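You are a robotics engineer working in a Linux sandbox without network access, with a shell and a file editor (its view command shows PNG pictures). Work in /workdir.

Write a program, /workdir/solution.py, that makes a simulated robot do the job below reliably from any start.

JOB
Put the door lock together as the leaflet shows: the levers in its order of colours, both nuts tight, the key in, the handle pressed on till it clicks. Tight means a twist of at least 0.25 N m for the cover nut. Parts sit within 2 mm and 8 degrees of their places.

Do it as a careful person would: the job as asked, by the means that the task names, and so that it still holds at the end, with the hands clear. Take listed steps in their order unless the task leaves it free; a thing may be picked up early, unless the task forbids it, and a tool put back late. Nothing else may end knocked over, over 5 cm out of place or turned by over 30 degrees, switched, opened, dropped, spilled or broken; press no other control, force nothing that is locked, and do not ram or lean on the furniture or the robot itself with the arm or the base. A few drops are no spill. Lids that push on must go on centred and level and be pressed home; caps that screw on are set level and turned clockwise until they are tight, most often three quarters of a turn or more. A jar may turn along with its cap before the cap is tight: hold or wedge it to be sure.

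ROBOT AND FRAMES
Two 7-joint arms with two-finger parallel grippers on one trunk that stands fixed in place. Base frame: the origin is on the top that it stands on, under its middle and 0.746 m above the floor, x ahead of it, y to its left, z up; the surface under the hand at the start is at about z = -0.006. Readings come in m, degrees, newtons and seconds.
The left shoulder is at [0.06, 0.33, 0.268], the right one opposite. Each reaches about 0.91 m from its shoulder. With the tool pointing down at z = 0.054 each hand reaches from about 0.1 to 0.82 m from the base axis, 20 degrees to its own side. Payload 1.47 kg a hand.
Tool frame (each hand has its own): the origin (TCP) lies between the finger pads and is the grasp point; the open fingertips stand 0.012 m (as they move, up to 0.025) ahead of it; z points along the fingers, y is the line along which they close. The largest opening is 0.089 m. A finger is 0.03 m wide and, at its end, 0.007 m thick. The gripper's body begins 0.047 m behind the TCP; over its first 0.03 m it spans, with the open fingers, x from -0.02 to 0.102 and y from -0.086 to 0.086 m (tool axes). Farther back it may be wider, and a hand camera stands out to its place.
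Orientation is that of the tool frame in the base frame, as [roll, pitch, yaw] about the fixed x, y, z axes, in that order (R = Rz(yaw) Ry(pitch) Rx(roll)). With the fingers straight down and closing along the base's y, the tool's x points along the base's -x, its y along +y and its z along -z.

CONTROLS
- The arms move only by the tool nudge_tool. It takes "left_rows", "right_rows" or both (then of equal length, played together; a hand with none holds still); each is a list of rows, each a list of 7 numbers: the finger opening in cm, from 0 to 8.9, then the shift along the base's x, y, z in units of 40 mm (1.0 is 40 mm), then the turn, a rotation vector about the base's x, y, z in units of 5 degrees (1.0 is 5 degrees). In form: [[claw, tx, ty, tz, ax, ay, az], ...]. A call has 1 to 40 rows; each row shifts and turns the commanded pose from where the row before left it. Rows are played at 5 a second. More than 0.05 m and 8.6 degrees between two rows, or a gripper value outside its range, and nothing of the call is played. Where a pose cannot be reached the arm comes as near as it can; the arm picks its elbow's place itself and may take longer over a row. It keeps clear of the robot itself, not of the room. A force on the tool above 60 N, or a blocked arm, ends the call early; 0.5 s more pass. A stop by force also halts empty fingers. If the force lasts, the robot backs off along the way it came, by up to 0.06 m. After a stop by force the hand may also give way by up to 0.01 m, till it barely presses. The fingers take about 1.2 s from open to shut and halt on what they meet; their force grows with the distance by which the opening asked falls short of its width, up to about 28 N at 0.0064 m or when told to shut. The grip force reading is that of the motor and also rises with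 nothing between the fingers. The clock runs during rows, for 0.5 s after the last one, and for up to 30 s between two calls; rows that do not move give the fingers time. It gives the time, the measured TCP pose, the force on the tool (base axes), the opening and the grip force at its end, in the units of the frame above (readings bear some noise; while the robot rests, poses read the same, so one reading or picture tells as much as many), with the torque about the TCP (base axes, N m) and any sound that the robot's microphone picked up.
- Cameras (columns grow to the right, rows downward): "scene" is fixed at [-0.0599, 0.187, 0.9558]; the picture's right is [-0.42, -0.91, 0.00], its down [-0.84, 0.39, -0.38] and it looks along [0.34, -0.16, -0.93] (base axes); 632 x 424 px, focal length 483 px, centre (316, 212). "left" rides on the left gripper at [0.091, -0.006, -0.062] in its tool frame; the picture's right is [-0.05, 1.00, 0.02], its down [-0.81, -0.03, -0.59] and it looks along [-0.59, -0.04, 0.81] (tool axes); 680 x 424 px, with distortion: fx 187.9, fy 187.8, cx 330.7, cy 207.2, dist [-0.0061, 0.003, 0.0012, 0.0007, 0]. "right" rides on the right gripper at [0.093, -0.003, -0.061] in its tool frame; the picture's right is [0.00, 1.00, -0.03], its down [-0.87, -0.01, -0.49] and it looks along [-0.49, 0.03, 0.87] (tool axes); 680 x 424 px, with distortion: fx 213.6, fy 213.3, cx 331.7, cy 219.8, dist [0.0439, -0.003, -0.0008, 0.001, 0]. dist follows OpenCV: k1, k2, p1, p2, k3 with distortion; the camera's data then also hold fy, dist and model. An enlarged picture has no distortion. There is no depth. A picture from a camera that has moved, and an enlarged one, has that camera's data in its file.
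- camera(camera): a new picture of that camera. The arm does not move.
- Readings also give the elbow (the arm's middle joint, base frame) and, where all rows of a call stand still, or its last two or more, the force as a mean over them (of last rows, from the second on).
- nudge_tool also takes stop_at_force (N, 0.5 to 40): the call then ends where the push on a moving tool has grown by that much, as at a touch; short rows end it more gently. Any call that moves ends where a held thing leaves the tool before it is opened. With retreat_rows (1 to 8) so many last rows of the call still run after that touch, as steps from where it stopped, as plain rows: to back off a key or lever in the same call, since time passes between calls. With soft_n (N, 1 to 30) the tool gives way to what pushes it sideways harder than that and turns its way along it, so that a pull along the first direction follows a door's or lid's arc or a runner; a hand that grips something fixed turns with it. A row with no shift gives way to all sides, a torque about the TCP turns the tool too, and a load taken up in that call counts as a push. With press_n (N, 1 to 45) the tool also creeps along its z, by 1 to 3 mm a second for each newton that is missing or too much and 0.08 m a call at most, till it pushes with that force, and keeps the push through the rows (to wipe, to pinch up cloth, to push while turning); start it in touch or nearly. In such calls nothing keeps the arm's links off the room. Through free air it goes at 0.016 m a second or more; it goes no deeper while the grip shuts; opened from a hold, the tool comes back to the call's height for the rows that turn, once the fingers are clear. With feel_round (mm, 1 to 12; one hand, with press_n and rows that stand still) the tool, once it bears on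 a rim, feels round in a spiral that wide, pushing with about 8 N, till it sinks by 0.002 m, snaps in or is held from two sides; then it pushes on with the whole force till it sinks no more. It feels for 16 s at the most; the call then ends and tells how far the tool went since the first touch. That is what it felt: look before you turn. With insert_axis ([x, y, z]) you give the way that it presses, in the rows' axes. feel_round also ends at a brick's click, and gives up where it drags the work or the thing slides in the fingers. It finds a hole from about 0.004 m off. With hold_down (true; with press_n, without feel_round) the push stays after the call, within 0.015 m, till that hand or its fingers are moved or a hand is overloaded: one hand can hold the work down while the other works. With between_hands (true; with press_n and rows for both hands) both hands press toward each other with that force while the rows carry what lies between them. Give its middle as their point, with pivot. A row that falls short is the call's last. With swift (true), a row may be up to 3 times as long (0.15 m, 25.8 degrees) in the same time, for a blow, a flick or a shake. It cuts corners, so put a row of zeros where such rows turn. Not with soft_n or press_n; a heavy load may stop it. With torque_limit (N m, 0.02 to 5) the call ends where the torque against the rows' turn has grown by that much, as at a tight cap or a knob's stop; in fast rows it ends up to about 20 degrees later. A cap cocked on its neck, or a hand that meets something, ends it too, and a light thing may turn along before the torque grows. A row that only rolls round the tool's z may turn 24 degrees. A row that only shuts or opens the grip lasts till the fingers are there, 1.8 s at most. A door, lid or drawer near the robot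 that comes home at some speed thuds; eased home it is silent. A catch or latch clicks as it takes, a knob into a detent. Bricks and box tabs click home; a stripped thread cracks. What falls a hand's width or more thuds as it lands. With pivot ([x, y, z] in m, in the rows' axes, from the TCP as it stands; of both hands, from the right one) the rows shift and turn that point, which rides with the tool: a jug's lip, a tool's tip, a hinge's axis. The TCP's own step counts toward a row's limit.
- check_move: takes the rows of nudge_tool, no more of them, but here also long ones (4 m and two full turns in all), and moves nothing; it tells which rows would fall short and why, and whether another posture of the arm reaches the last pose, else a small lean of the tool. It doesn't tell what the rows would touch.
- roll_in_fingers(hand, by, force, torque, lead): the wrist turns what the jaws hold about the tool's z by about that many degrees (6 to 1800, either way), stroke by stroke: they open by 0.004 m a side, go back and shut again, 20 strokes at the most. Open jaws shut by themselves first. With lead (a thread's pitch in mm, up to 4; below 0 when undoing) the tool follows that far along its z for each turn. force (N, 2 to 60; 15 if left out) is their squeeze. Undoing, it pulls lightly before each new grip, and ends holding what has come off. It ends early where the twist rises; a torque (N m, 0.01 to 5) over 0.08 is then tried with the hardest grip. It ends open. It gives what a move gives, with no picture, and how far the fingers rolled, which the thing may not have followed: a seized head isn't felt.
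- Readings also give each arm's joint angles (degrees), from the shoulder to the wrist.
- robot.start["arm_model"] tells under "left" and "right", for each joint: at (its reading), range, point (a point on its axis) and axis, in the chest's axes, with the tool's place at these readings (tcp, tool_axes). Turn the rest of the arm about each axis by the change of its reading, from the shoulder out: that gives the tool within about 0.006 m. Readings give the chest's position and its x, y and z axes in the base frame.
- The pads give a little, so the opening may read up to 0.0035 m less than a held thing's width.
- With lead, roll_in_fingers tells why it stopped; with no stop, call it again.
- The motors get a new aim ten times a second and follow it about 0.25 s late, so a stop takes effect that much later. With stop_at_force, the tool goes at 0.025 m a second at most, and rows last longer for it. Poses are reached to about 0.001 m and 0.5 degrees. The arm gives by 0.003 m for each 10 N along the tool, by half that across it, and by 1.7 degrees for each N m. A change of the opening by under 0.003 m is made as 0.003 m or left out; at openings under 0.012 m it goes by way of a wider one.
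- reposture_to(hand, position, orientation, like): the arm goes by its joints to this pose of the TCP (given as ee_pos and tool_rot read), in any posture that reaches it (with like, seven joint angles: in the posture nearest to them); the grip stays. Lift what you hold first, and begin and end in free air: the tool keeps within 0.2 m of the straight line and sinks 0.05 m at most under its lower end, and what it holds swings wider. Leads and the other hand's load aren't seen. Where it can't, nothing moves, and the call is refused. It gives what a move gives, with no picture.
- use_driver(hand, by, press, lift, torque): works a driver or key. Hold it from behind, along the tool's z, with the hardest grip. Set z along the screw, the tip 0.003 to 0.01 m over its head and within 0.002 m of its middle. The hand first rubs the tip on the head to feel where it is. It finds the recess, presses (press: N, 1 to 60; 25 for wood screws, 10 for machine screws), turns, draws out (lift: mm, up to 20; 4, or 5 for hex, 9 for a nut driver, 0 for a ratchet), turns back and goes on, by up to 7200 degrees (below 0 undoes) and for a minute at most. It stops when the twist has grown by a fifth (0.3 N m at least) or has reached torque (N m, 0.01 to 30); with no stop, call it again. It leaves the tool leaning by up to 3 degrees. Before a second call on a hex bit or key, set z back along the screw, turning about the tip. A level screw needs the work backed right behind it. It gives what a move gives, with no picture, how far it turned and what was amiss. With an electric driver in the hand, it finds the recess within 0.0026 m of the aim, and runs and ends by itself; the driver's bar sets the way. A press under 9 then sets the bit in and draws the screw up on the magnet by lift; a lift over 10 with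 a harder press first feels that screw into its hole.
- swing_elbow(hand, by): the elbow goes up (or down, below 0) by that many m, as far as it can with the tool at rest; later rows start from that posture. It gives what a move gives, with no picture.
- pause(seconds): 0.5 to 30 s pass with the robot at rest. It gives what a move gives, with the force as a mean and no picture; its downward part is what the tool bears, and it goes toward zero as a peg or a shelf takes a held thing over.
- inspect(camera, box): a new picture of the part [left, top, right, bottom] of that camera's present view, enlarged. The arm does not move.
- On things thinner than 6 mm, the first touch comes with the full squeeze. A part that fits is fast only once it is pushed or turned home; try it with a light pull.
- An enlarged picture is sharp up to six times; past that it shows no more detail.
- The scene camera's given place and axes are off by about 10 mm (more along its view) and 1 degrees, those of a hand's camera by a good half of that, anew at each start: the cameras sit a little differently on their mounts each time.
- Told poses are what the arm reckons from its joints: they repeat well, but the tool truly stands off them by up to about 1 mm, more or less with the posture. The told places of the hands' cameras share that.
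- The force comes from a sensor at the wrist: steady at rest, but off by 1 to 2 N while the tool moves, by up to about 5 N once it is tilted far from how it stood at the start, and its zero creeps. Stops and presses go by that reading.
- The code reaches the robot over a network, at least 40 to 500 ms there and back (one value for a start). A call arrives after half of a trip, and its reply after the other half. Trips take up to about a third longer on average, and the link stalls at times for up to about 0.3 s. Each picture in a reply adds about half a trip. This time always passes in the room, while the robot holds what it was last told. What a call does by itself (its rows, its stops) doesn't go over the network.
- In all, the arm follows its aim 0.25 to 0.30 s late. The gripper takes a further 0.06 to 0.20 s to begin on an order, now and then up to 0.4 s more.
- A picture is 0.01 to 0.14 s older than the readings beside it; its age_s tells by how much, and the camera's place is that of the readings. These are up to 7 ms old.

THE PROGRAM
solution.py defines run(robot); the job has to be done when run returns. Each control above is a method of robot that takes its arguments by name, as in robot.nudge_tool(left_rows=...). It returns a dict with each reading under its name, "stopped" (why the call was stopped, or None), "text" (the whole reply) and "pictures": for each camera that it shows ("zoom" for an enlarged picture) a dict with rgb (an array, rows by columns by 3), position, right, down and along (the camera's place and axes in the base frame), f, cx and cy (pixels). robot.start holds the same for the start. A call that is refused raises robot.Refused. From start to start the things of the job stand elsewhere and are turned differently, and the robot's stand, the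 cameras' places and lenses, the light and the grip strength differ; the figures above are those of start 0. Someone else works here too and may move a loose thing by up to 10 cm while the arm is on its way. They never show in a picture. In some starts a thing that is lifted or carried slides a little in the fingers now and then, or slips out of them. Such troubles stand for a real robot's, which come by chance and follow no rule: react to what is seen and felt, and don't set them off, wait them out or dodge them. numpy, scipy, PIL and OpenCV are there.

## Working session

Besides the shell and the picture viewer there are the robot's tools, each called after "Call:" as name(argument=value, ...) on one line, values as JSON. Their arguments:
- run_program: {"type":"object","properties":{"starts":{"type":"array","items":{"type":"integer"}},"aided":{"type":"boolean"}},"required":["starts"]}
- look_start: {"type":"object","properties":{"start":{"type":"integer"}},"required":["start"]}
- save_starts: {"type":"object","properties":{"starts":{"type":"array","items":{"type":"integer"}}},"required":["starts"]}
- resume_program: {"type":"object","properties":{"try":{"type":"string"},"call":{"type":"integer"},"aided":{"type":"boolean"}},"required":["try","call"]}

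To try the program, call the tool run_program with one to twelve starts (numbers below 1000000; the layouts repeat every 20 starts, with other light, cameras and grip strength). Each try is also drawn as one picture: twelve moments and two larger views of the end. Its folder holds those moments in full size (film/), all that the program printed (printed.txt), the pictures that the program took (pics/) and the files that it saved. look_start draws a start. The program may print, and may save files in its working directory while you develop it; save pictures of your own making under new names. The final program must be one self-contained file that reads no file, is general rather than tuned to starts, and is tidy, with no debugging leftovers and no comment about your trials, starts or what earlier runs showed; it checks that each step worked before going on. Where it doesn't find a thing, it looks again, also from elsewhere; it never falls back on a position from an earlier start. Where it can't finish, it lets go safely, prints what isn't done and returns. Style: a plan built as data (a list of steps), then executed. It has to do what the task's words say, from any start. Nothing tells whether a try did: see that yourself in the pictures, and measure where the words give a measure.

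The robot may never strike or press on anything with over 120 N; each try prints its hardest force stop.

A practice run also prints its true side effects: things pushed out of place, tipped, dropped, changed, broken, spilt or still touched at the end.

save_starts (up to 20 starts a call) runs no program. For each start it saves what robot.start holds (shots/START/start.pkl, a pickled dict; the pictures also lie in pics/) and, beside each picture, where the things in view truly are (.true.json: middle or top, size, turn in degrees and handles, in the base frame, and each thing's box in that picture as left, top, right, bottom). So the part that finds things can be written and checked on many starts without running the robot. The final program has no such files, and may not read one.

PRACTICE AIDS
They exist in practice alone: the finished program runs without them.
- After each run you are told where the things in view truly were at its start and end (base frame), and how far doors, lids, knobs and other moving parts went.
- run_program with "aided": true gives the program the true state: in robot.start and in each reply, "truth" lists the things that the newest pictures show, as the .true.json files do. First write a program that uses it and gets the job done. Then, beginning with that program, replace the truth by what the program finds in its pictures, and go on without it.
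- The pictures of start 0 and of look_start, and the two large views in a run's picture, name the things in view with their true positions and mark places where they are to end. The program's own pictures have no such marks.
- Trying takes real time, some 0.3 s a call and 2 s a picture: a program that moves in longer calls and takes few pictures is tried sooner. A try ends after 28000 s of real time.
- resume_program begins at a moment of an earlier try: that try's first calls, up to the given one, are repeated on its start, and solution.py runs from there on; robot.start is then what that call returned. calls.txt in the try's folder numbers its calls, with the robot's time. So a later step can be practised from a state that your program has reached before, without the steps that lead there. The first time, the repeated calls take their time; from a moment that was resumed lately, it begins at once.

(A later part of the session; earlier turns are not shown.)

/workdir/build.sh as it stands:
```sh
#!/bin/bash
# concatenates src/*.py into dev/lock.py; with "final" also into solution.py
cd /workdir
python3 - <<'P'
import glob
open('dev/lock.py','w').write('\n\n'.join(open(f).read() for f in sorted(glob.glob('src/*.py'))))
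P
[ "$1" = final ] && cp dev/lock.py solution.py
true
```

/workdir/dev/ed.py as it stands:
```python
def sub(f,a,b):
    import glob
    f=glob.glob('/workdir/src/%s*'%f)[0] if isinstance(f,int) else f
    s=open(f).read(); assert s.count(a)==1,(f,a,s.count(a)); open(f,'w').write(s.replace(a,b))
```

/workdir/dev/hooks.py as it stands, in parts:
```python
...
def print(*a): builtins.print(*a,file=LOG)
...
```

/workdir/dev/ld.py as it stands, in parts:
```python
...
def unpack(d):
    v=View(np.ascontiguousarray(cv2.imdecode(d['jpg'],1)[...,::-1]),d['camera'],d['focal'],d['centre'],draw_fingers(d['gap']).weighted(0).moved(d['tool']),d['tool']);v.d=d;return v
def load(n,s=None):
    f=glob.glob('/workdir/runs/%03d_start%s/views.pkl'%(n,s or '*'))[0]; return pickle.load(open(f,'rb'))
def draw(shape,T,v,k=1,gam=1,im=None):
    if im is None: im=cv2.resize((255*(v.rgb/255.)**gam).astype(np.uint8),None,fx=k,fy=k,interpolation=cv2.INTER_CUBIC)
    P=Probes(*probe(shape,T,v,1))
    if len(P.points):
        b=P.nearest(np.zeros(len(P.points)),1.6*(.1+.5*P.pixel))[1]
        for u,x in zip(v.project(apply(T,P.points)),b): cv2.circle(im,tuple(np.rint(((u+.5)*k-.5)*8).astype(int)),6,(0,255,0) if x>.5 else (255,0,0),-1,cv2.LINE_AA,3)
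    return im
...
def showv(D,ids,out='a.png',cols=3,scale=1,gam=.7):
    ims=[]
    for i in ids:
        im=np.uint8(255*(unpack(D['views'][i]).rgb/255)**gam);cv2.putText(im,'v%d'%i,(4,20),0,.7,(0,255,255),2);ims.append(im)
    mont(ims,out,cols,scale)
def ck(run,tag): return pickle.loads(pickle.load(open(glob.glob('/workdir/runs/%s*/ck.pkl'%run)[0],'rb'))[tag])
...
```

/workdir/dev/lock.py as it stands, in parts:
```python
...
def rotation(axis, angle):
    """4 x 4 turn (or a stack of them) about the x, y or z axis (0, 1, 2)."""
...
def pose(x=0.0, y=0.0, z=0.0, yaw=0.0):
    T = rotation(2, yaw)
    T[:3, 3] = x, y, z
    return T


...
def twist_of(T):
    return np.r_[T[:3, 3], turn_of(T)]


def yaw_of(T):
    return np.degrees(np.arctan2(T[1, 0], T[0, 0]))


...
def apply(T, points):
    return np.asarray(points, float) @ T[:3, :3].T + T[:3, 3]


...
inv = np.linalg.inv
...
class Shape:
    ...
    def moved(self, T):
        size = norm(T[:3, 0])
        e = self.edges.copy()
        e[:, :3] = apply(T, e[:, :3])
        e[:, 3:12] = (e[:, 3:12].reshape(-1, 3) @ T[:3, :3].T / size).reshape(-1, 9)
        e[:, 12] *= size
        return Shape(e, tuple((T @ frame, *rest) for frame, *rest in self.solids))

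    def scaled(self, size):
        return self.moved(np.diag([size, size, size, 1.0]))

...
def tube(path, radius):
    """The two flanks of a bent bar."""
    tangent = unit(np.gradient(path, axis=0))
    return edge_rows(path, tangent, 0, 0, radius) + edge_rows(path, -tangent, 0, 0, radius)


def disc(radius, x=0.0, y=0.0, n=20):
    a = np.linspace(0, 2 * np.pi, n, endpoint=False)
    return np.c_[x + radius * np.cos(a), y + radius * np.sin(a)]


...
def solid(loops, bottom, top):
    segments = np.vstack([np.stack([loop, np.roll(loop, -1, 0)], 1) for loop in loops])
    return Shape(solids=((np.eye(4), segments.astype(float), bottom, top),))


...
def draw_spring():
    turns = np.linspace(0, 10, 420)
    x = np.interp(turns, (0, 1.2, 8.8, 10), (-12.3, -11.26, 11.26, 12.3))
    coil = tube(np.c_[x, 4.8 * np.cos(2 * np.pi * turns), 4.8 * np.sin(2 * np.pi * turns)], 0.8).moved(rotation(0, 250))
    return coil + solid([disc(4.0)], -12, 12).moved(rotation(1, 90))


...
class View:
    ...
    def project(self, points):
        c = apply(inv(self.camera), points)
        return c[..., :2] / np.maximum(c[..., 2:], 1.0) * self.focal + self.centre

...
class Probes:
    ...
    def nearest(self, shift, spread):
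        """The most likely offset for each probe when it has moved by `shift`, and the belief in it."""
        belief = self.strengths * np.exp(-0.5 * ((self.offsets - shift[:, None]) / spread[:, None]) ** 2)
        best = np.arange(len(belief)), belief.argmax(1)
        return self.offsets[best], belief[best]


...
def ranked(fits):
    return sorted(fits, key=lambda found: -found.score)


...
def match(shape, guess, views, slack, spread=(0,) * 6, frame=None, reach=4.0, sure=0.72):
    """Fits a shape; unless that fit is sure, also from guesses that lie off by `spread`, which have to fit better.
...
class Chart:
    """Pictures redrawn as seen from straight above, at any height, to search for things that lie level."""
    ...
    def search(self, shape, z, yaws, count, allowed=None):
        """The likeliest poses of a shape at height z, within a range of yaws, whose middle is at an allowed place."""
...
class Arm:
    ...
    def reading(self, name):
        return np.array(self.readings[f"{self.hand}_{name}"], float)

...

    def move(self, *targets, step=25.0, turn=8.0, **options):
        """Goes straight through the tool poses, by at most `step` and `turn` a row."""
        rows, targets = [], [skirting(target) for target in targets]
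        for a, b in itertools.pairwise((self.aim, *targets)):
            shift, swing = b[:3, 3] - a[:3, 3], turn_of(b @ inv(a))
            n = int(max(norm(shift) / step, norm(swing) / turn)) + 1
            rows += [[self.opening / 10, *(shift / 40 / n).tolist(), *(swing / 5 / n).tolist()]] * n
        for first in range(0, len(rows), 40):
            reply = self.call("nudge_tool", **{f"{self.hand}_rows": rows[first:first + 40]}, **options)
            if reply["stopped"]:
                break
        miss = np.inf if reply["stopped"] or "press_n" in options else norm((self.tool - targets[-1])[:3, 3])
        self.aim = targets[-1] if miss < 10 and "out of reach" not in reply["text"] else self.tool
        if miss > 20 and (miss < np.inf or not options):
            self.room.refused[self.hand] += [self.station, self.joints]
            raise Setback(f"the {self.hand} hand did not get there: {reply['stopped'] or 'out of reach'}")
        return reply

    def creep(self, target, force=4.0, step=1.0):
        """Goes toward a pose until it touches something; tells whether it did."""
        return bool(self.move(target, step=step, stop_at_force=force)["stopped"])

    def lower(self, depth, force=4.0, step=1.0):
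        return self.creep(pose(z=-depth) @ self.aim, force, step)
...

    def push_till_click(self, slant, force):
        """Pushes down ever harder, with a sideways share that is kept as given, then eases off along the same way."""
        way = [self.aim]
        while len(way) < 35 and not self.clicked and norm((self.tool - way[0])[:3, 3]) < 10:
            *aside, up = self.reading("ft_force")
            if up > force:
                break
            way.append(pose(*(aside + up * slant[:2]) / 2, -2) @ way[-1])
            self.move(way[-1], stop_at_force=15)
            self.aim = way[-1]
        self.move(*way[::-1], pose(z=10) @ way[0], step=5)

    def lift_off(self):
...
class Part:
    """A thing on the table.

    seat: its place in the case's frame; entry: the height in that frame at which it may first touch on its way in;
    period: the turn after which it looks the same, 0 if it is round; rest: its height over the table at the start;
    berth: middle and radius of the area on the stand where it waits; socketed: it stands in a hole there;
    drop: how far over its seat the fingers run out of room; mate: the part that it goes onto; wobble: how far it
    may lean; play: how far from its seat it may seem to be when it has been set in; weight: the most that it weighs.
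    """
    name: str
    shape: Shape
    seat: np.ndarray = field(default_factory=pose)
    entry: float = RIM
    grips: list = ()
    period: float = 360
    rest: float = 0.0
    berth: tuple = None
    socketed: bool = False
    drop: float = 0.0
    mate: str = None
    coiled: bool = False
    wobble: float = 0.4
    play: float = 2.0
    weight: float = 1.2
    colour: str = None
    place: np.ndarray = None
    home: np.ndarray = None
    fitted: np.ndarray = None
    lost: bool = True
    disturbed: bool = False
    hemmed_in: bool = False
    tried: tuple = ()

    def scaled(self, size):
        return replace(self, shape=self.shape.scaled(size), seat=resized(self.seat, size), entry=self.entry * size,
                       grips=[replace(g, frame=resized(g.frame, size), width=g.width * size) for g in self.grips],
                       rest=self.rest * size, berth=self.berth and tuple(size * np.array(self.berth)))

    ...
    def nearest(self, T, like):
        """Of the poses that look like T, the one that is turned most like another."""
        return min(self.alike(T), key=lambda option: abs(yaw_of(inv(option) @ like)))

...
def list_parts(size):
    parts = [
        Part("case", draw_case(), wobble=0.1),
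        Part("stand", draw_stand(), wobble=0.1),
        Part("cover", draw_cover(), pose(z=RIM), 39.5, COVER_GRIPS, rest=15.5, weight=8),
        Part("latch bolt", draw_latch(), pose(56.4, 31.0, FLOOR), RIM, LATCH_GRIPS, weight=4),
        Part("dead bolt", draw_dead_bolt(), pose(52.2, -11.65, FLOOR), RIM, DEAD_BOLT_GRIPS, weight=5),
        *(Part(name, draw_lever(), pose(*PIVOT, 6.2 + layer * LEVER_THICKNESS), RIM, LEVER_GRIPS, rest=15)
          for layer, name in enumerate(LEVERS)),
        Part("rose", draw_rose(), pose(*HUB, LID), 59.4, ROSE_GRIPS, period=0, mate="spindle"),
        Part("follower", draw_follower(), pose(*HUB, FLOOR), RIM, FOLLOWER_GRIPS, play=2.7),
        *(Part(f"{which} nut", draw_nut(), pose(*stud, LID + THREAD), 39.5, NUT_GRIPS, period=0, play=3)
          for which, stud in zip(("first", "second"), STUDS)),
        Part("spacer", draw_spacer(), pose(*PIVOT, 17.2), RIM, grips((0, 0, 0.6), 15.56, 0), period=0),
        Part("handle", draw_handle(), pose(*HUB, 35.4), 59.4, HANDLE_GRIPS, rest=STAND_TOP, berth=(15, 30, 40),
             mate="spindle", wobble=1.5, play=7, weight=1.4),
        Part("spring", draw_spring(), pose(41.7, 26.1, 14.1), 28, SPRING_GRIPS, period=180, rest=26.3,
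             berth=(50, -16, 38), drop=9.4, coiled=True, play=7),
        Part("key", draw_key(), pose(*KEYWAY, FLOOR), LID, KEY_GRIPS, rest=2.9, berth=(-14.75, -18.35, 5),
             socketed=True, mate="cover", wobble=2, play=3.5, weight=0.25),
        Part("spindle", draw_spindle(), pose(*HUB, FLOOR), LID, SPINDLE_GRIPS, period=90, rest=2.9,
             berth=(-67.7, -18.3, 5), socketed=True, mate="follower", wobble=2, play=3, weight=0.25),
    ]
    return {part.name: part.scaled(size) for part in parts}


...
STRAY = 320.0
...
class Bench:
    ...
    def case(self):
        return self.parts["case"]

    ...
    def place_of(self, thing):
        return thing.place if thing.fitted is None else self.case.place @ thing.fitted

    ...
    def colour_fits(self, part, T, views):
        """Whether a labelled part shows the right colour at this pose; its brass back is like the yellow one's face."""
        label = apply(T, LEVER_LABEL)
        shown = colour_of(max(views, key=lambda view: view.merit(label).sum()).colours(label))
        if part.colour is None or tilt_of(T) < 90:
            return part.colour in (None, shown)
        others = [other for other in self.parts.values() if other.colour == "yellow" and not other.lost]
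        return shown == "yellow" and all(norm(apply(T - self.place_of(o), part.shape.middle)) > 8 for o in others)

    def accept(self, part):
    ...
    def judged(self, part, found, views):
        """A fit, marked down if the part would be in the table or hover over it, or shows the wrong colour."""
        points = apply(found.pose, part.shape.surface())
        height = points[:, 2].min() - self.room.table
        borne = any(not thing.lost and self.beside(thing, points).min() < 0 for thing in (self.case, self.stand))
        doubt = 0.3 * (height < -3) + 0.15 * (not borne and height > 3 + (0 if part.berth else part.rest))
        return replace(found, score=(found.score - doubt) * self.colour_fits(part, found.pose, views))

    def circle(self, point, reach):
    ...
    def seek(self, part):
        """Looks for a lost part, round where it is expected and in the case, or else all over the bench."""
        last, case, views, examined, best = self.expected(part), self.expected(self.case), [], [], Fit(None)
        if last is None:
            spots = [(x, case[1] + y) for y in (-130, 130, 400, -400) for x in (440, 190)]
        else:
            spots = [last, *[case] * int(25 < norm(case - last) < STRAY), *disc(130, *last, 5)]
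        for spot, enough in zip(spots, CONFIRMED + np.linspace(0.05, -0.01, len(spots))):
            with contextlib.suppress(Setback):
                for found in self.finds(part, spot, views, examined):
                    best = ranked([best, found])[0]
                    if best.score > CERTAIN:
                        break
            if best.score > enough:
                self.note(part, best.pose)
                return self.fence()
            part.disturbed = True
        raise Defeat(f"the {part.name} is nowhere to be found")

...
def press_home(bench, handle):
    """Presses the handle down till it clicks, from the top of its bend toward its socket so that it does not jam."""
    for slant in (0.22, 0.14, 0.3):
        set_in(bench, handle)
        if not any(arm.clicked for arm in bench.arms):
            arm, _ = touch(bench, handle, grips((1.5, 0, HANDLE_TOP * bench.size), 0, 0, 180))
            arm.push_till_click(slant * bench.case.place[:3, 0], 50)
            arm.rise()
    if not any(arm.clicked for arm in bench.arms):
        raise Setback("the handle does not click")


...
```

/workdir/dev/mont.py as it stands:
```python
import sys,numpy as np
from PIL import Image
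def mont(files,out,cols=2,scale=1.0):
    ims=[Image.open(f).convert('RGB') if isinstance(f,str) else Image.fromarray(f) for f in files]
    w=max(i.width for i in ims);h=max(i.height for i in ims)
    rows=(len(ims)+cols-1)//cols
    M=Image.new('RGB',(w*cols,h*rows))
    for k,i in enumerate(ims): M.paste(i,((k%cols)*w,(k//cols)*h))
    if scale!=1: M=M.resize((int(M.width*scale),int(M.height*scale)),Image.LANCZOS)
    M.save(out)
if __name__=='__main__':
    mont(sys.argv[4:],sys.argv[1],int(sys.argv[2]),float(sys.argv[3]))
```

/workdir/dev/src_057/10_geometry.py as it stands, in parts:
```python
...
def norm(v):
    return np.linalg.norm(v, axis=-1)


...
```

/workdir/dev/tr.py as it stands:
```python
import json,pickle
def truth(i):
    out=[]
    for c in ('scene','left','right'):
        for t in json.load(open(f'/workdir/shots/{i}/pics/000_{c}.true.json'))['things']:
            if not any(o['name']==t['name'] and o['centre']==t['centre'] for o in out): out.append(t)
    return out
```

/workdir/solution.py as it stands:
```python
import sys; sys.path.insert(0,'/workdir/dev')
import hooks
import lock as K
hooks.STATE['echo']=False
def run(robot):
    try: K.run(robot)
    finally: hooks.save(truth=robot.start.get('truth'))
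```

```bash
cd /workdir/dev && export OMP_NUM_THREADS=1 && cat > t59.py <<'E'
from ld import *
S,C=pickle.load(open('springs.pkl','rb'))
def spring(R=4.8,w=.8,core=4.,e=1.2,x1=11.26,x0=12.3,n=10):
    turns = np.linspace(0, n, 420)
    x = np.interp(turns, (0, e, n-e, n), (-x0, -x1, x1, x0))
    coil = tube(np.c_[x, R * np.cos(2 * np.pi * turns), R * np.sin(2 * np.pi * turns)], w).moved(rotation(0, 250))
    return coil + solid([disc(core)], -12, 12).moved(rotation(1, 90))
sz=[ck('057_start134','seek 92')['bench'].size]*3+[ck('058_start111','seek 34')['bench'].size];print(sz)
P=[];ims=[]
for vs,tr,s in zip(C,[S[i][2] for i in(0,1,2,3)],sz):
    V=[unpack(d) for d in vs];sh=spring().scaled(s);ch=Chart(V[:1],tr-25,tr+25,.4);F=[]
    for r in range(0,360,45):
        for g in ch.search(sh.moved(rotation(0,r)),tr[2],(0,180),2): F.append(match(sh,g@rotation(0,r),V,(3,3,4,8,8,4),sure=0))
    f=ranked(F)[0];f=match(sh,f.pose,V,(3,3,4,20,8,4),(1.5,0,0,20,0,0),frame=f.pose,sure=1);P.append((V,f.pose,s));print(f.score,twist_of(f.pose))
    for v in V[:2]:
        im=draw(sh,f.pose,v,2,.7);u=(v.project(f.pose[:3,3])*2).astype(int);ims.append(im[u[1]-200:u[1]+200,u[0]-200:u[0]+200])
mont(ims,'a.png',4,1)
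for k in [{},dict(core=4.5),dict(core=4.9),dict(core=5.3),dict(w=.7),dict(w=.9),dict(w=1.),dict(R=4.6),dict(R=5),dict(e=1.1),dict(e=1.3),dict(x1=11),dict(x1=11.5)]:
    print(k,*['%.2f'%match(spring(**k).scaled(s),T,V,(3,3,4,8,8,4),sure=0).score for V,T,s in P])
E
python3 t59.py
```

```text
[np.float64(0.9838770583431762), np.float64(0.9838770583431762), np.float64(0.9838770583431762), np.float64(0.977298926849953)]
0.5540379956988067 [235.71 -64.45  -0.61  -0.69  -8.33 147.75]
0.5870221703735413 [394.05 -82.09  -6.1   69.99  63.31  64.47]
0.5647051585398466 [393.82 -81.63  -6.5   67.75  63.37  65.5 ]
0.5077993114151167 [ 485.83 -564.39   27.92   31.     48.12  114.34]
{} 0.49 0.59 0.56 0.48
{'core': 4.5} 0.58 0.61 0.59 0.52
{'core': 4.9} 0.60 0.63 0.60 0.54
{'core': 5.3} 0.60 0.65 0.62 0.54
{'w': 0.7} 0.54 0.59 0.57 0.51
{'w': 0.9} 0.53 0.57 0.54 0.49
{'w': 1.0} 0.52 0.54 0.45 0.49
{'R': 4.6} 0.57 0.60 0.57 0.51
{'R': 5} 0.53 0.57 0.55 0.50
{'e': 1.1} 0.56 0.56 0.53 0.49
{'e': 1.3} 0.53 0.57 0.56 0.45
{'x1': 11} 0.54 0.54 0.54 0.49
{'x1': 11.5} 0.54 0.57 0.56 0.49
```

View /workdir/dev/a.png

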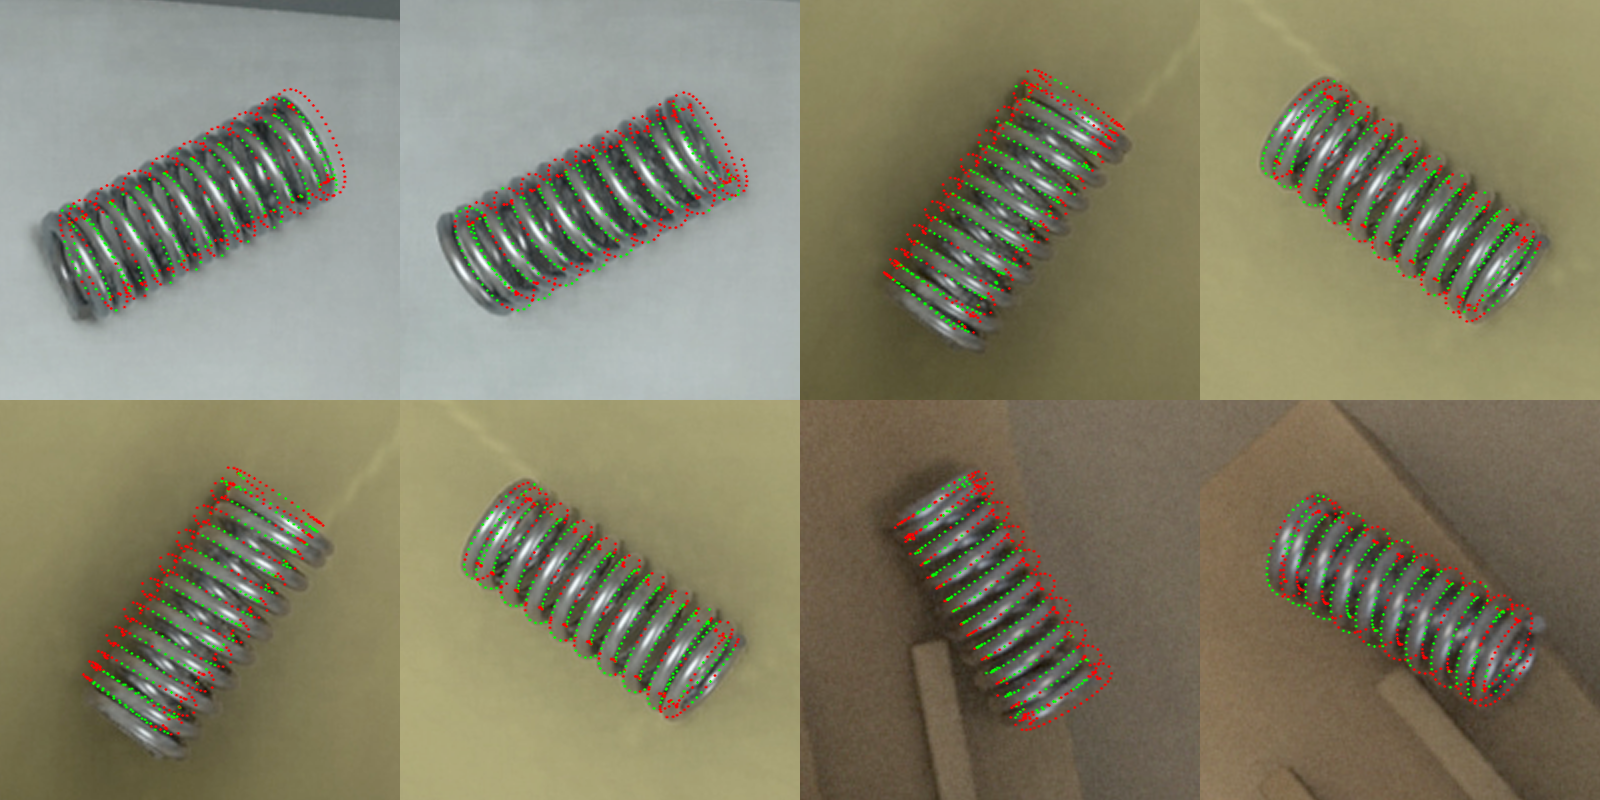

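```bash
cd /workdir/dev && export OMP_NUM_THREADS=1 && grep -n "SEEK\|cand second\|EXAMINED" ../runs/058_start119/log.txt | sed -n 8,14p | cut -c1-220; cat ../src/75_nuts.py; sed -n 800,826p ../runs/058_start111/log.txt | cut -c1-200; python3 - <<'E'
from ld import *
D=load(58,119)
showv(D,[98,99,111,112,113,124],scale=.8)
E
```

```text
289:   EXAMINED second lever at [196.  84.  -0.] -> 0.79 [195.8  83.7  -0.8] up [ 0. -0. -1.] low -1.0 v93 7s
317:   SEEK second lever 98
320:   cand second lever 0.91(363,45,1 y-78 t179) 0.79(363,45,8 y-78 t179) 0.72(266,62,7 y-84 t0) 0.70(364,45,-1 y-78 t0) 0.66(268,61,13 y-84 t0) 10s
324:   cand second lever 0.37(325,-21,9 y96 t179) 0.35(329,-23,25 y95 t179) 0.35(331,-17,33 y95 t179) 0.33(319,36,-1 y-86 t0) 0.33(327,-25,17 y95 t179) 1s
325:   cand second lever 0.35(312,-20,30 y93 t0) 0.35(313,1,-1 y94 t0) 0.32(309,46,-1 y-86 t0) 0.32(313,-23,22 y91 t0) 0.31(315,-16,6 y98 t0) 1s
326:   cand second lever 0.34(317,-22,-1 y97 t0) 0.33(315,-26,14 y97 t0) 0.32(316,-22,6 y97 t0) 0.32(312,-28,30 y93 t0) 0.31(317,-24,25 y90 t179) 1s
341:   EXAMINED second lever at [325.   1.  24.] -> 0.24 [327.    1.9  23. ] up [ 0.  0. -1.] low 22.9 v104 10s
# ---------------------------------------------------------------- tightening a nut

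TIGHT = 0.25
STROKE = 90


def pressing_tools(bench, nut):
    """Poses in which shut fingers, leaning away from the nut, hover over a corner of the cover."""
    points = bench.surroundings().surface()
    points = points[points[:, 2] > bench.room.table + LID + 3]
    body = list(itertools.product((-20, 102), (-45, 45), (-47, -100)))
    for corner in np.array(rectangle(-58, 58, -36, 36)):
        away = corner - nut.seat[:2, 3]
        for swing, lean, roll in itertools.product((-60, -30, 0, 30, 60), (20, 35, 50), range(0, 360, 30)):
            tool = (bench.case.place @ pose(*corner, LID + 16, np.degrees(np.arctan2(away[1], away[0])) + swing)
                    @ rotation(1, lean) @ DOWN @ pose(z=-fingertip(0), yaw=roll))
            if norm(away) > 60 and apply(tool, body)[:, 2].min() > bench.room.table + 42:
                if leeway(pose(z=-12) @ tool, 0, points) > 10:
                    yield tool


def choose_stances(bench, nut):
    """The stances of the arm that turns the nut and of the one that keeps the lock from turning."""
    home = bench.case.place @ pose(z=-THREAD) @ nut.seat
    turning, pressing = [T @ nut.grips[0].tool for T in nut.alike(home)], list(pressing_tools(bench, nut))
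    options = [team for arm in bench.arms
               for team in teams(stances(bench, arm, turning, roll=STROKE), stances(bench, arm.other, pressing))]
    for _, turner, holder in sorted(options, key=lambda option: option[0])[:30]:
        hand = holder.arm.hand
        if route(bench.room, hand, HOME[hand], holder.outside, BARE_HAND, turner.spheres):
            return turner, holder
    raise Setback(f"there is no room for both hands at the {nut.name}")


@contextlib.contextmanager
def taking(stance):
    """The arm comes to its stance, and leaves it by the way it came whatever happens there."""
    arm = stance.arm
    arm.go(stance.outside)
    outside, opening = arm.aim, arm.opening
    try:
        yield
    finally:
        arm.grip(opening)
        arm.lift_off()
        arm.move(outside)


def hold_down(arm, tool):
    """Presses on the cover with shut fingers; the push lasts until that hand moves again."""
    arm.move(pose(z=15) @ tool, tool, step=12)
    if not arm.lower(22, 4, 1.5):
        raise Setback("the cover is not under the fingers")
    arm.press(25, 8, hold_down=True)


def stroke(arm, nut, torque, turn=15.0):
    """Turns the nut by one stroke at most, and goes back open; tells whether the twist rose to the torque."""
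    start, opening = arm.aim, arm.opening
    arm.grip(0)
    if arm.gap < nut.grips[0].width - 4:
        raise Setback(f"the {nut.name} is not between the fingers")
    reply = arm.move(start @ pose(yaw=STROKE), turn=turn, torque_limit=torque)
    arm.grip(opening)
    arm.move(start, turn=8 if reply["stopped"] else 15)
    return "torque" in (reply["stopped"] or "")


def nut_height(bench, arm, nut):
    """Looks how far the nut still stands over the cover."""
    measure_loose(bench, arm, bench.case)
    guess = pose(*nut.seat[:2, 3], nut.fitted[2, 3])
    nut.fitted = measure_fitted(bench, arm, nut, guess, (0.2, 0.2, 2), (0, 0, 3, 0, 0, 0))
    return nut.fitted[2, 3] - LID * bench.size


def run_down(bench, arm, nut, tool):
    """Turns the nut until it bears on the cover, and on until the pads slip. The tool's pose is in the case's frame."""
    snug = False
    for _ in range(12):
        if nut_height(bench, arm, nut) < THREAD / 2 and snug:
            for _ in range(4):
                stroke(arm, nut, 2 * TIGHT, 8)
            if any(stroke(arm, nut, TIGHT) for _ in range(3)):
                return
        arm.move(bench.case.place @ tool @ pose(yaw=-STROKE / 2))
        snug = any(stroke(arm, nut, TIGHT) for _ in range(360 // STROKE))
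    raise Setback(f"the {nut.name} does not come tight")


def tighten(bench, nut):
    """One hand holds the lock down while the other turns the nut."""
    set_in(bench, nut)
    turner, holder = choose_stances(bench, nut)
    arm, to_case = turner.arm, inv(bench.case.place)
    arm.other.park()
    arm.other.grip(0)
    arm.calibrate()
    arm.grip(nut.grips[0].width + 10)
    with taking(turner):
        for over in (26, 0):
            nut_height(bench, arm, nut)
            arm.move(pose(z=over) @ bench.case.place @ to_case @ turner.tool, step=12)
        with taking(holder):
            hold_down(holder.arm, bench.case.place @ to_case @ holder.tool)
            run_down(bench, arm, nut, to_case @ turner.tool)
    measure_loose(bench, arm, bench.case)
      fit318 v224 case: 0.47 seen 349 [ 0.2  -0.01 -0.65  0.    0.01 -0.59] 3.6s 
      fit319 v225 first nut: 0.76 seen 164 [-0.16 -0.12 -0.44 -0.02 -0.22 -0.15] 0.0s 
   #580 t1386 l nudge [ 346.7 -270.4   62.8] g32.4 F [-0.3 -0.5 -0.1]  
   #581 t1387 l nudge [ 345.8 -270.1   62.9] g22.3 F [-2.2  1.3  0.3]  
   #582 t1389 l nudge [ 346.2 -271.1   62.6] g22.3 F [-1.6 -1.8 -0.1] {'torque_limit': 0.25} 
   #583 t1390 l nudge [ 347.  -271.    63.3] g32.4 F [-0.4 -0.5 -0.3]  
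   #584 t1392 l nudge [ 347.1 -271.1   63.2] g32.4 F [-0.5 -0.5 -0.2]  
   #585 t1394 l nudge [ 345.8 -270.9   62.9] g22.3 F [-2.3  1.2  0.7]  
   #586 t1396 l nudge [ 345.6 -270.7   62.6] g22.3 F [-2.9  1.6  0.7] {'torque_limit': 0.25} 
   #587 t1397 l nudge [ 347.2 -271.1   63.8] g32.4 F [-0.2 -0.5 -0.1]  
   #588 t1399 l nudge [ 347.4 -271.    63.3] g32.4 F [-0.1 -0.7 -0.1]  
   #589 t1401 l nudge [ 345.7 -270.6   63.6] g22.3 F [-2.2  1.3  0.6]  
   #590 t1403 l nudge [ 345.9 -270.9   63.3] g22.3 F [-1.8 -1.9 -0.2] {'torque_limit': 0.25} 
   #591 t1404 l nudge [ 346.9 -270.8   62.9] g32.4 F [-0.3 -0.4 -0.2]  
   #592 t1406 l nudge [ 345.9 -271.3   63.1] g32.4 F [-0.2 -0.4 -0.2]  
   #593 t1407 l nudge [ 346.2 -270.3   63.2] g22.3 F [-2.1  1.2  0.3]  
   #594 t1409 l nudge [ 346.4 -271.    63.1] g22.3 F [-0.8 -1.3 -0.1] {'torque_limit': 0.25} 
   #595 t1410 l nudge [ 347.  -271.    63.6] g32.4 F [-0.4 -0.5 -0.3]  
   #596 t1412 l nudge [ 346.2 -271.2   63.7] g32.4 F [-0.8 -0.5  0.1]  
      fit320 v226 case: 0.41 seen 372 [ 0.73  1.68  0.07  0.   -0.04  0.46] 3.9s 
      fit321 v227 first nut: 0.32 seen 165 [-0.03 -0.06 -2.27  0.05 -0.   -0.03] 0.3s 
   #599 t1419 r nudge [ 394.4 -350.5   55.9] g0.0 F [ 0.   1.1 -0.7]  
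   #600 t1420 r nudge [ 394.9 -350.9   70.8] g0.0 F [ 0.3  0.9 -0.6]  
   #601 t1422 r nudge [ 404.7 -367.2  117.6] g0.0 F [-0.2  1.  -0.8]  
   #602 t1424 l nudge [ 346.7 -270.2  138.3] g32.4 F [-0.3 -0.6 -0.2]  
PRINT Setback: the first nut is not where it should be.
   #603 t1425 r nudge [ 404.9 -367.5  144.9] g0.0 F [ 0.   1.4 -0.7]  
```

View /workdir/dev/a.png

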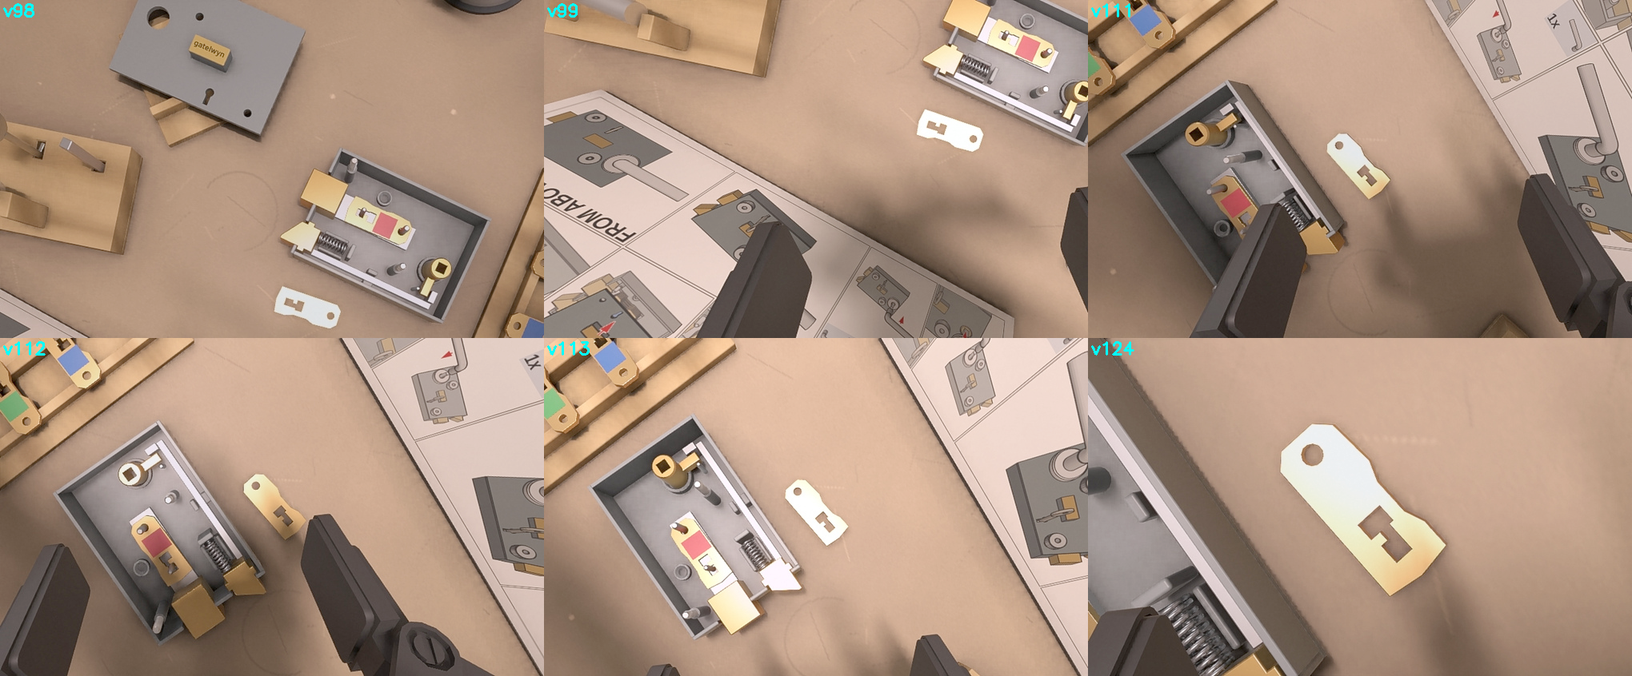

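```bash
cd /workdir/dev && export OMP_NUM_THREADS=1 && cat > t60.py <<'E'
from ld import *
import re,sys,os
for d in sorted(glob.glob('/workdir/runs/05[68]_*')+glob.glob('/workdir/runs/059_*')+glob.glob('/workdir/runs/06*')):
    if len(sys.argv)>1 and not os.path.basename(d).startswith(sys.argv[1]): continue
    L=open(d+'/log.txt').read()
    if '== press_home' not in L: continue
    b=ck(os.path.basename(d),'press_home handle')['bench'];C=b.case.place;h=b.parts['handle']
    print(os.path.basename(d),'yaw %.0f'%yaw_of(C),'handle',twist_of(inv(h.seat)@h.fitted).round(1),'spindle',twist_of(inv(b.parts['spindle'].nearest(b.parts['spindle'].seat,b.parts['spindle'].fitted))@b.parts['spindle'].fitted).round(1))
    F0=P0=None;o=[]
    for l in L.split('== press_home')[1].split('\n'):
        m=re.search(r't\d+ (\w) nudge \[(.*?)\] g0.0 F \[(.*?)\]',l)
        if not m: continue
        p,F=(np.array(x.split(),float) for x in m.groups()[1:])
        if "force': 6" in l: F0=F;P0=None;o.append('\n    '+m.group(1))
        if "force': 3" in l: P0=p;o.append('at %s'%apply(inv(C@h.seat),p)[:2].round(1))
        if P0 is not None:
            f=-C[:3,:3].T@(F-F0);q=C[:3,:3].T@(p-P0);o.append('%.0fN(%.1f,%.1f)d(%.0f,%.0f,%.1f)%s'%(-f[2],*f[:2],*q,' SNAP'*('snap' in l)))
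    print(*o)
E
python3 t60.py; grep -n "def draw_handle" -A12 ../src/35_drawings.py
```

```text
056_start112 yaw -91 handle [ 0.9  0.2  4.1  0.6 -5.  -0.2] spindle [-0.3  0.2  0.   0.7 -0.   0.6]
134:def draw_handle():
135-    radius, height, curve, length = 8.9, 44.75, 10.5, 107.15
136-    angles = np.linspace(0, np.pi / 2, 19)
137-    outward = np.c_[np.cos(angles), 0 * angles, np.sin(angles)]
138-    path = curve * outward + (-curve, 0, height - curve)
139-    bend = tube(path, radius)
140-    for a in np.radians(np.arange(-60, 61, 6)):
141-        normals, ring = np.cos(a) * outward + (0, np.sin(a), 0), np.sin(a) * outward - (0, np.cos(a), 0)
142-        bend += edge_rows(path[1:], ring[1:], normals[:-1], normals[1:], radius)
143-    bar = (rod((0, 0, curve), (0, 0, length), radius) + solid([disc(8.7)], curve, length)
144-           + turned([(radius, length - 0.1), (radius, length)]))
145-    collar = turned([(8.25, 0), (9.25, 1), (9.25, 26.2), (radius, 27.2)]).weighted(2)
146-    neck = rod((0, 0, 27.2), (0, 0, height - curve), radius) + solid([disc(8.7)], 1, height - curve / 2)Traceback (most recent call last):
  File "/workdir/dev/t60.py", line 17, in <module>
    f=-C[:3,:3].T@(F-F0);q=C[:3,:3].T@(p-P0);o.append('%.0fN(%.1f,%.1f)d(%.0f,%.0f,%.1f)%s'%(-f[2],*f[:2],*q,' SNAP'*('snap' in l)))
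                   ~^~~
TypeError: unsupported operand type(s) for -: 'float' and 'NoneType'
```

```bash
cd /workdir/dev && export OMP_NUM_THREADS=1 && sed -i 's/g0.0 F/g\\S+ F/' t60.py && python3 t60.py
```

```text
056_start112 yaw -91 handle [ 0.9  0.2  4.1  0.6 -5.  -0.2] spindle [-0.3  0.2  0.   0.7 -0.   0.6]Traceback (most recent call last):
  File "/workdir/dev/t60.py", line 17, in <module>
    f=-C[:3,:3].T@(F-F0);q=C[:3,:3].T@(p-P0);o.append('%.0fN(%.1f,%.1f)d(%.0f,%.0f,%.1f)%s'%(-f[2],*f[:2],*q,' SNAP'*('snap' in l)))
                   ~^~~
TypeError: unsupported operand type(s) for -: 'float' and 'NoneType'
```

```bash
cd /workdir/dev && export OMP_NUM_THREADS=1 && python3 - <<'E'
from ed import sub
sub('t60.py','''        if "force': 6" in l: F0=F;P0=None;o.append('\\n    '+m.group(1))
        if "force': 3" in l: P0=p;o.append(''','''        if "force': 3" in l: F0=last;o.append('\\n    '+m.group(1))
        last=F
        if "force': 3" in l: P0=p;o.append(''')
E
python3 t60.py
```

```text
056_start112 yaw -91 handle [ 0.9  0.2  4.1  0.6 -5.  -0.2] spindle [-0.3  0.2  0.   0.7 -0.   0.6]

    l at [1.6 0.7] 1N(0.5,0.2)d(0,0,0.0) 4N(0.6,0.4)d(0,-0,-0.5) 7N(1.4,0.1)d(1,-0,-0.5) 10N(2.1,0.3)d(2,0,-0.7) 14N(3.0,1.7)d(2,1,-1.4) SNAP -0N(-0.2,0.1)d(-0,-1,10.5)
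056_start127 yaw -90 handle [ 0.1 -0.1  0.2  0.2 -0.1 -0.6] spindle [-0.1  0.   0.  -0.3  0.  -0.5]

056_start128 yaw -83 handle [ 0.2  0.2  3.7 -0.3 -4.2 -1.4] spindle [-0.6 -0.4  0.  -0.1  0.4 -0.3]

    r at [ 0.4 -0.5] 1N(-0.3,0.1)d(0,0,0.0) 4N(-0.5,0.1)d(-0,-0,-0.3) 9N(0.4,0.2)d(0,0,-0.9) 11N(1.1,0.6)d(1,0,-1.2) 16N(1.6,-0.3)d(1,1,-1.6) 19N(2.7,-0.4)d(1,1,-1.9) 26N(0.8,3.9)d(2,1,-2.2) SNAP -0N(-0.2,-0.1)d(0,-1,10.0)
058_start110 yaw -115 handle [ 0.6  0.2  3.7  0.1 -4.1  1. ] spindle [ 0.4  0.   0.   0.5 -0.3  0.3]

    l at [1.9 0.3] 1N(0.2,0.3)d(0,0,0.0) 4N(0.9,0.4)d(0,0,-0.2) 6N(1.1,0.3)d(1,1,-0.8) SNAP -0N(0.1,-0.0)d(0,-1,9.9)
058_start111 yaw -70 handle [-0.1  0.2  3.2  0.4 -3.7  0.2] spindle [0.1 0.1 0.  0.2 0.3 0.4]

    r at [1.5 0.9] 1N(0.0,0.1)d(0,0,0.0) 4N(-1.1,0.2)d(-1,0,-0.3) 8N(-0.8,0.9)d(-0,2,-0.5) 11N(0.1,1.6)d(-0,3,-0.7) 14N(0.7,1.9)d(1,3,-1.2) 18N(2.1,2.8)d(1,4,-1.9) 20N(2.1,1.8)d(1,4,-2.1) 24N(2.1,2.5)d(1,5,-2.1) 28N(2.9,3.3)d(1,5,-2.1) 32N(4.8,3.4)d(3,5,-1.8) 35N(5.3,3.6)d(2,5,-2.0) 40N(6.0,4.3)d(3,4,-2.1) 7N(0.2,-3.6)d(4,-1,-1.4) SNAP
058_start113 yaw -79 handle [ 0.3  0.3  3.6  0.3 -4.2 -1.8] spindle [ 0.2  0.2  0.   1.  -0.  -1.1]

    l at [1.8 0.2] 1N(0.4,-0.2)d(0,0,0.0) 3N(0.5,-0.6)d(-0,-0,-0.2) 7N(1.0,-0.9)d(-0,-0,-0.7) 10N(1.9,-0.5)d(0,0,-0.8) 12N(0.0,-0.4)d(1,0,-1.6) SNAP -0N(0.5,-0.3)d(0,-0,9.9)
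058_start114 yaw -60 handle [ 0.3  0.1  3.6 -0.2 -4.2 -2. ] spindle [ 0.9 -0.4  0.   0.3 -0.3 -0.8]

    r at [1.6 0.9] 0N(-0.2,0.1)d(0,0,0.0) 4N(-0.2,0.0)d(-0,1,-0.2) 7N(-0.8,0.4)d(-1,1,-0.5) 9N(0.0,0.4)d(-0,2,-0.5) 12N(0.5,0.9)d(0,2,-0.7) 14N(1.2,0.9)d(1,3,-1.8) 18N(1.5,1.8)d(1,3,-2.0) 21N(1.7,2.1)d(1,3,-2.1) 24N(3.2,1.2)d(1,3,-2.2) 28N(3.1,2.2)d(1,3,-2.3) 31N(3.9,2.0)d(2,4,-2.2) 35N(4.9,2.7)d(3,4,-2.2) 8N(-2.6,3.3)d(10,-4,-2.7) SNAP
058_start117 yaw -98 handle [ 0.6  0.1  2.8  0.1 -3.3 -0.5] spindle [ 0.3 -0.7 -0.   0.5 -0.1 -0.9]

    l at [2.5 1.5] 1N(0.2,0.1)d(0,0,0.0) 3N(0.5,0.1)d(0,-0,-0.5) 8N(1.5,0.3)d(1,1,-0.7) 9N(1.7,-0.2)d(1,1,-1.0) 14N(2.7,1.1)d(2,1,-1.5) SNAP -0N(-0.2,0.2)d(-1,-1,9.9) -0N(-0.1,0.2)d(-1,-1,14.3)
058_start119 yaw -86 handle [ 0.2 -0.1  3.5 -0.6 -4.   0.3] spindle [ 0.3 -0.2  0.   0.8  0.5 -0.9]

    l at [ 1.6 -0.3] 1N(0.3,-0.2)d(0,0,0.0) 3N(0.8,0.1)d(0,0,-0.4) 8N(1.8,0.2)d(2,1,-1.0) 10N(2.5,-0.2)d(2,-0,-1.1) 14N(3.6,-0.2)d(2,0,-1.4) 17N(3.7,-0.3)d(2,-0,-1.6) SNAP -0N(0.4,-0.4)d(0,-0,9.8) -0N(0.1,-0.2)d(0,-0,10.7)
```

```bash
cd /workdir/dev && export OMP_NUM_THREADS=1 && rm -rf src_058 && cp -r ../src src_058 && python3 - <<'E'
from ed import sub
sub(55,'''    def move(self, *targets, step=25.0, turn=8.0, **options):
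        """Goes straight through the tool poses, by at most `step` and `turn` a row."""
''','''    def steer(self, *targets, step=25.0, turn=8.0, **options):
        """Leads the aim straight through the tool poses, by at most `step` and `turn` a row."""
''')
sub(55,'''                break
        miss = np.inf if reply["stopped"] or "press_n" in options else norm((self.tool - targets[-1])[:3, 3])
        self.aim = targets[-1] if miss < 10 and "out of reach" not in reply["text"] else self.tool
''','''                break
        self.aim = targets[-1]
        return reply

    def move(self, *targets, step=25.0, turn=8.0, **options):
        """Goes through the tool poses, and checks that the hand has followed."""
        reply = self.steer(*targets, step=step, turn=turn, **options)
        miss = np.inf if reply["stopped"] or "press_n" in options else norm((self.tool - self.aim)[:3, 3])
        if miss > 10 or "out of reach" in reply["text"]:
            self.aim = self.tool
''')
sub(55,'''    def push_till_click(self, slant, force):
        """Pushes down ever harder, with a sideways share that is kept as given, then eases off along the same way."""
        way = [self.aim]
        while len(way) < 35 and not self.clicked and norm((self.tool - way[0])[:3, 3]) < 10:
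            *aside, up = self.reading("ft_force")
            if up > force:
                break
            way.append(pose(*(aside + up * slant[:2]) / 2, -2) @ way[-1])
            self.move(way[-1], stop_at_force=15)
            self.aim = way[-1]
        self.move(*way[::-1], pose(z=10) @ way[0], step=5)
''','''    def push_till_click(self, forces):
        """Pushes with one force after another until it clicks or the fingers slide off, then eases off."""
        start, tare = self.aim, self.reading("ft_force")
        for force in forces:
            if self.clicked or norm((self.tool - start)[:3, 3]) > 10:
                break
            lack = force + self.reading("ft_force") - tare
            self.steer(pose(*np.clip(lack / 2, -2, 2)) @ self.aim, stop_at_force=15)
        self.move(start, pose(z=10) @ start, step=3)
''')
sub(71,'''    """Presses the handle down till it clicks, from the top of its bend toward its socket so that it does not jam."""
    for slant in (0.22, 0.14, 0.3):
''','''    """Presses the handle down till it clicks: from the top of its bend toward its socket, and rocking lest it jam."""
    for force in (27, 38, 48):
''')
sub(71,'''            arm.push_till_click(slant * bench.case.place[:3, 0], 50)
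''','''            ways = (bench.case.place[:3, :3] @ apply(pose(0.27, 0, -1, 40 * k), (k / 200, 0, 0)) for k in range(32))
            arm.push_till_click(way * min(3 * k, force) for k, way in enumerate(ways, 2))
''')
sub(65,'''        """Whether a labelled part shows the right colour at this pose; its brass back is like the yellow one's face."""
''','''        """Whether a labelled part shows the right colour; its brass back glares, or is like the yellow one's face."""
''')
sub(65,'''        others = [other for other in self.parts.values() if other.colour == "yellow" and not other.lost]
        return shown == "yellow" and all(norm(apply(T - self.place_of(o), part.shape.middle)) > 8 for o in others)
''','''        taken = [self.place_of(other) for other in self.parts.values() if other.colour == "yellow" and not other.lost]
        return shown in ("yellow", None) and all(norm(apply(T - place, part.shape.middle)) > 8 for place in taken)
''')
sub(65,'''        return replace(found, score=(found.score - doubt) * self.colour_fits(part, found.pose, views))
''','''        return replace(found, score=(found.score / part.clarity - doubt) * self.colour_fits(part, found.pose, views))
''')
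sub(65,'''            spots = [last, *[case] * int(25 < norm(case - last) < STRAY), *disc(130, *last, 5)]
''','''            spots = [last] * (2 - part.disturbed) + [case] * int(25 < norm(case - last) < STRAY) + [*disc(130, *last, 5)]
''')
sub(60,'''    may lean; play: how far from its seat it may seem to be when it has been set in; weight: the most that it weighs.
''','''    may lean; play: how far from its seat it may seem to be when it has been set in; weight: the most that it weighs;
    clarity: the share of its edges that pictures from several sides can agree on.
''')
sub(60,'''    weight: float = 1.2
''','''    weight: float = 1.2
    clarity: float = 1.0
''')
sub(60,"coiled=True, play=7)","coiled=True, play=7, clarity=0.8)")
sub(35,"solid([disc(4.0)], -12, 12)","solid([disc(4.5)], -12, 12)")
E
cd .. && ./build.sh && awk 'length>120{print FILENAME": "FNR}' src/*.py; cat dev/part.sh; cat src/10_geometry.py
```

```text
src/65_bench.py: 254
#!/bin/bash
# part.sh "name,name": solution that does only these parts
cat > /workdir/solution.py <<E
import sys; sys.path.insert(0,'/workdir/dev')
import hooks
import lock as K
def run(robot):
    try: K.execute(K.Bench(robot),[s for s in K.PLAN if s.part is None or s.part in '$1'.split(',')])
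    finally: hooks.save()
E
"""Assembles the mortice lock as its leaflet shows.

The hand cameras find the parts and measure them against drawings of their edges. The plan is a list of
steps, each of which picks one part, seats it, and checks the result. Lengths are in mm, angles in degrees.
"""
import contextlib
import functools
import itertools
import re
from dataclasses import dataclass, field, replace

import cv2
import numpy as np
from scipy.spatial.transform import Rotation


# ---------------------------------------------------------------- geometry

def rotation(axis, angle):
    """4 x 4 turn (or a stack of them) about the x, y or z axis (0, 1, 2)."""
    a = np.radians(np.asarray(angle, float))
    T = np.tile(np.eye(4), a.shape + (1, 1))
    i, j = (axis + 1) % 3, (axis + 2) % 3
    T[..., i, i] = T[..., j, j] = np.cos(a)
    T[..., j, i] = np.sin(a)
    T[..., i, j] = -np.sin(a)
    return T


def pose(x=0.0, y=0.0, z=0.0, yaw=0.0):
    T = rotation(2, yaw)
    T[:3, 3] = x, y, z
    return T


def twist(v):
    """Pose from a shift and a rotation vector."""
    T = pose(*v[:3])
    T[:3, :3] = cv2.Rodrigues(np.radians(np.asarray(v[3:6], float)))[0]
    return T


def turn_of(T):
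    return Rotation.from_matrix(T[:3, :3]).as_rotvec(degrees=True)


def twist_of(T):
    return np.r_[T[:3, 3], turn_of(T)]


def yaw_of(T):
    return np.degrees(np.arctan2(T[1, 0], T[0, 0]))


def tilt_of(T):
    return np.degrees(np.arccos(np.clip(T[2, 2], -1, 1)))


def apply(T, points):
    return np.asarray(points, float) @ T[:3, :3].T + T[:3, 3]


def wrap(angle, period=360.0):
    return (angle + period / 2) % period - period / 2


def norm(v):
    return np.linalg.norm(v, axis=-1)


def unit(v):
    return v / np.maximum(norm(v), 1e-9)[..., None]


def box_distance(points, low, high):
    """Distance from an upright box, negative inside it."""
    beyond = np.maximum(np.subtract(low, points), np.subtract(points, high))
    return norm(np.maximum(beyond, 0)) + np.minimum(beyond.max(-1), 0)


inv = np.linalg.inv
DOWN = rotation(0, 180)
```

```bash
cd /workdir/dev && python3 - <<'E'
from ed import sub
sub(65,'''            spots = [last] * (2 - part.disturbed) + [case] * int(25 < norm(case - last) < STRAY) + [*disc(130, *last, 5)]
''','''            spots = [last] * (1 if part.disturbed else 2) + [case] * int(25 < norm(case - last) < STRAY)
            spots += list(disc(130, *last, 5))
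''')
E
cd .. && ./build.sh && dev/part.sh "latch bolt,follower,spring,cover,spindle,rose,handle"
```

```text
(no output)
```

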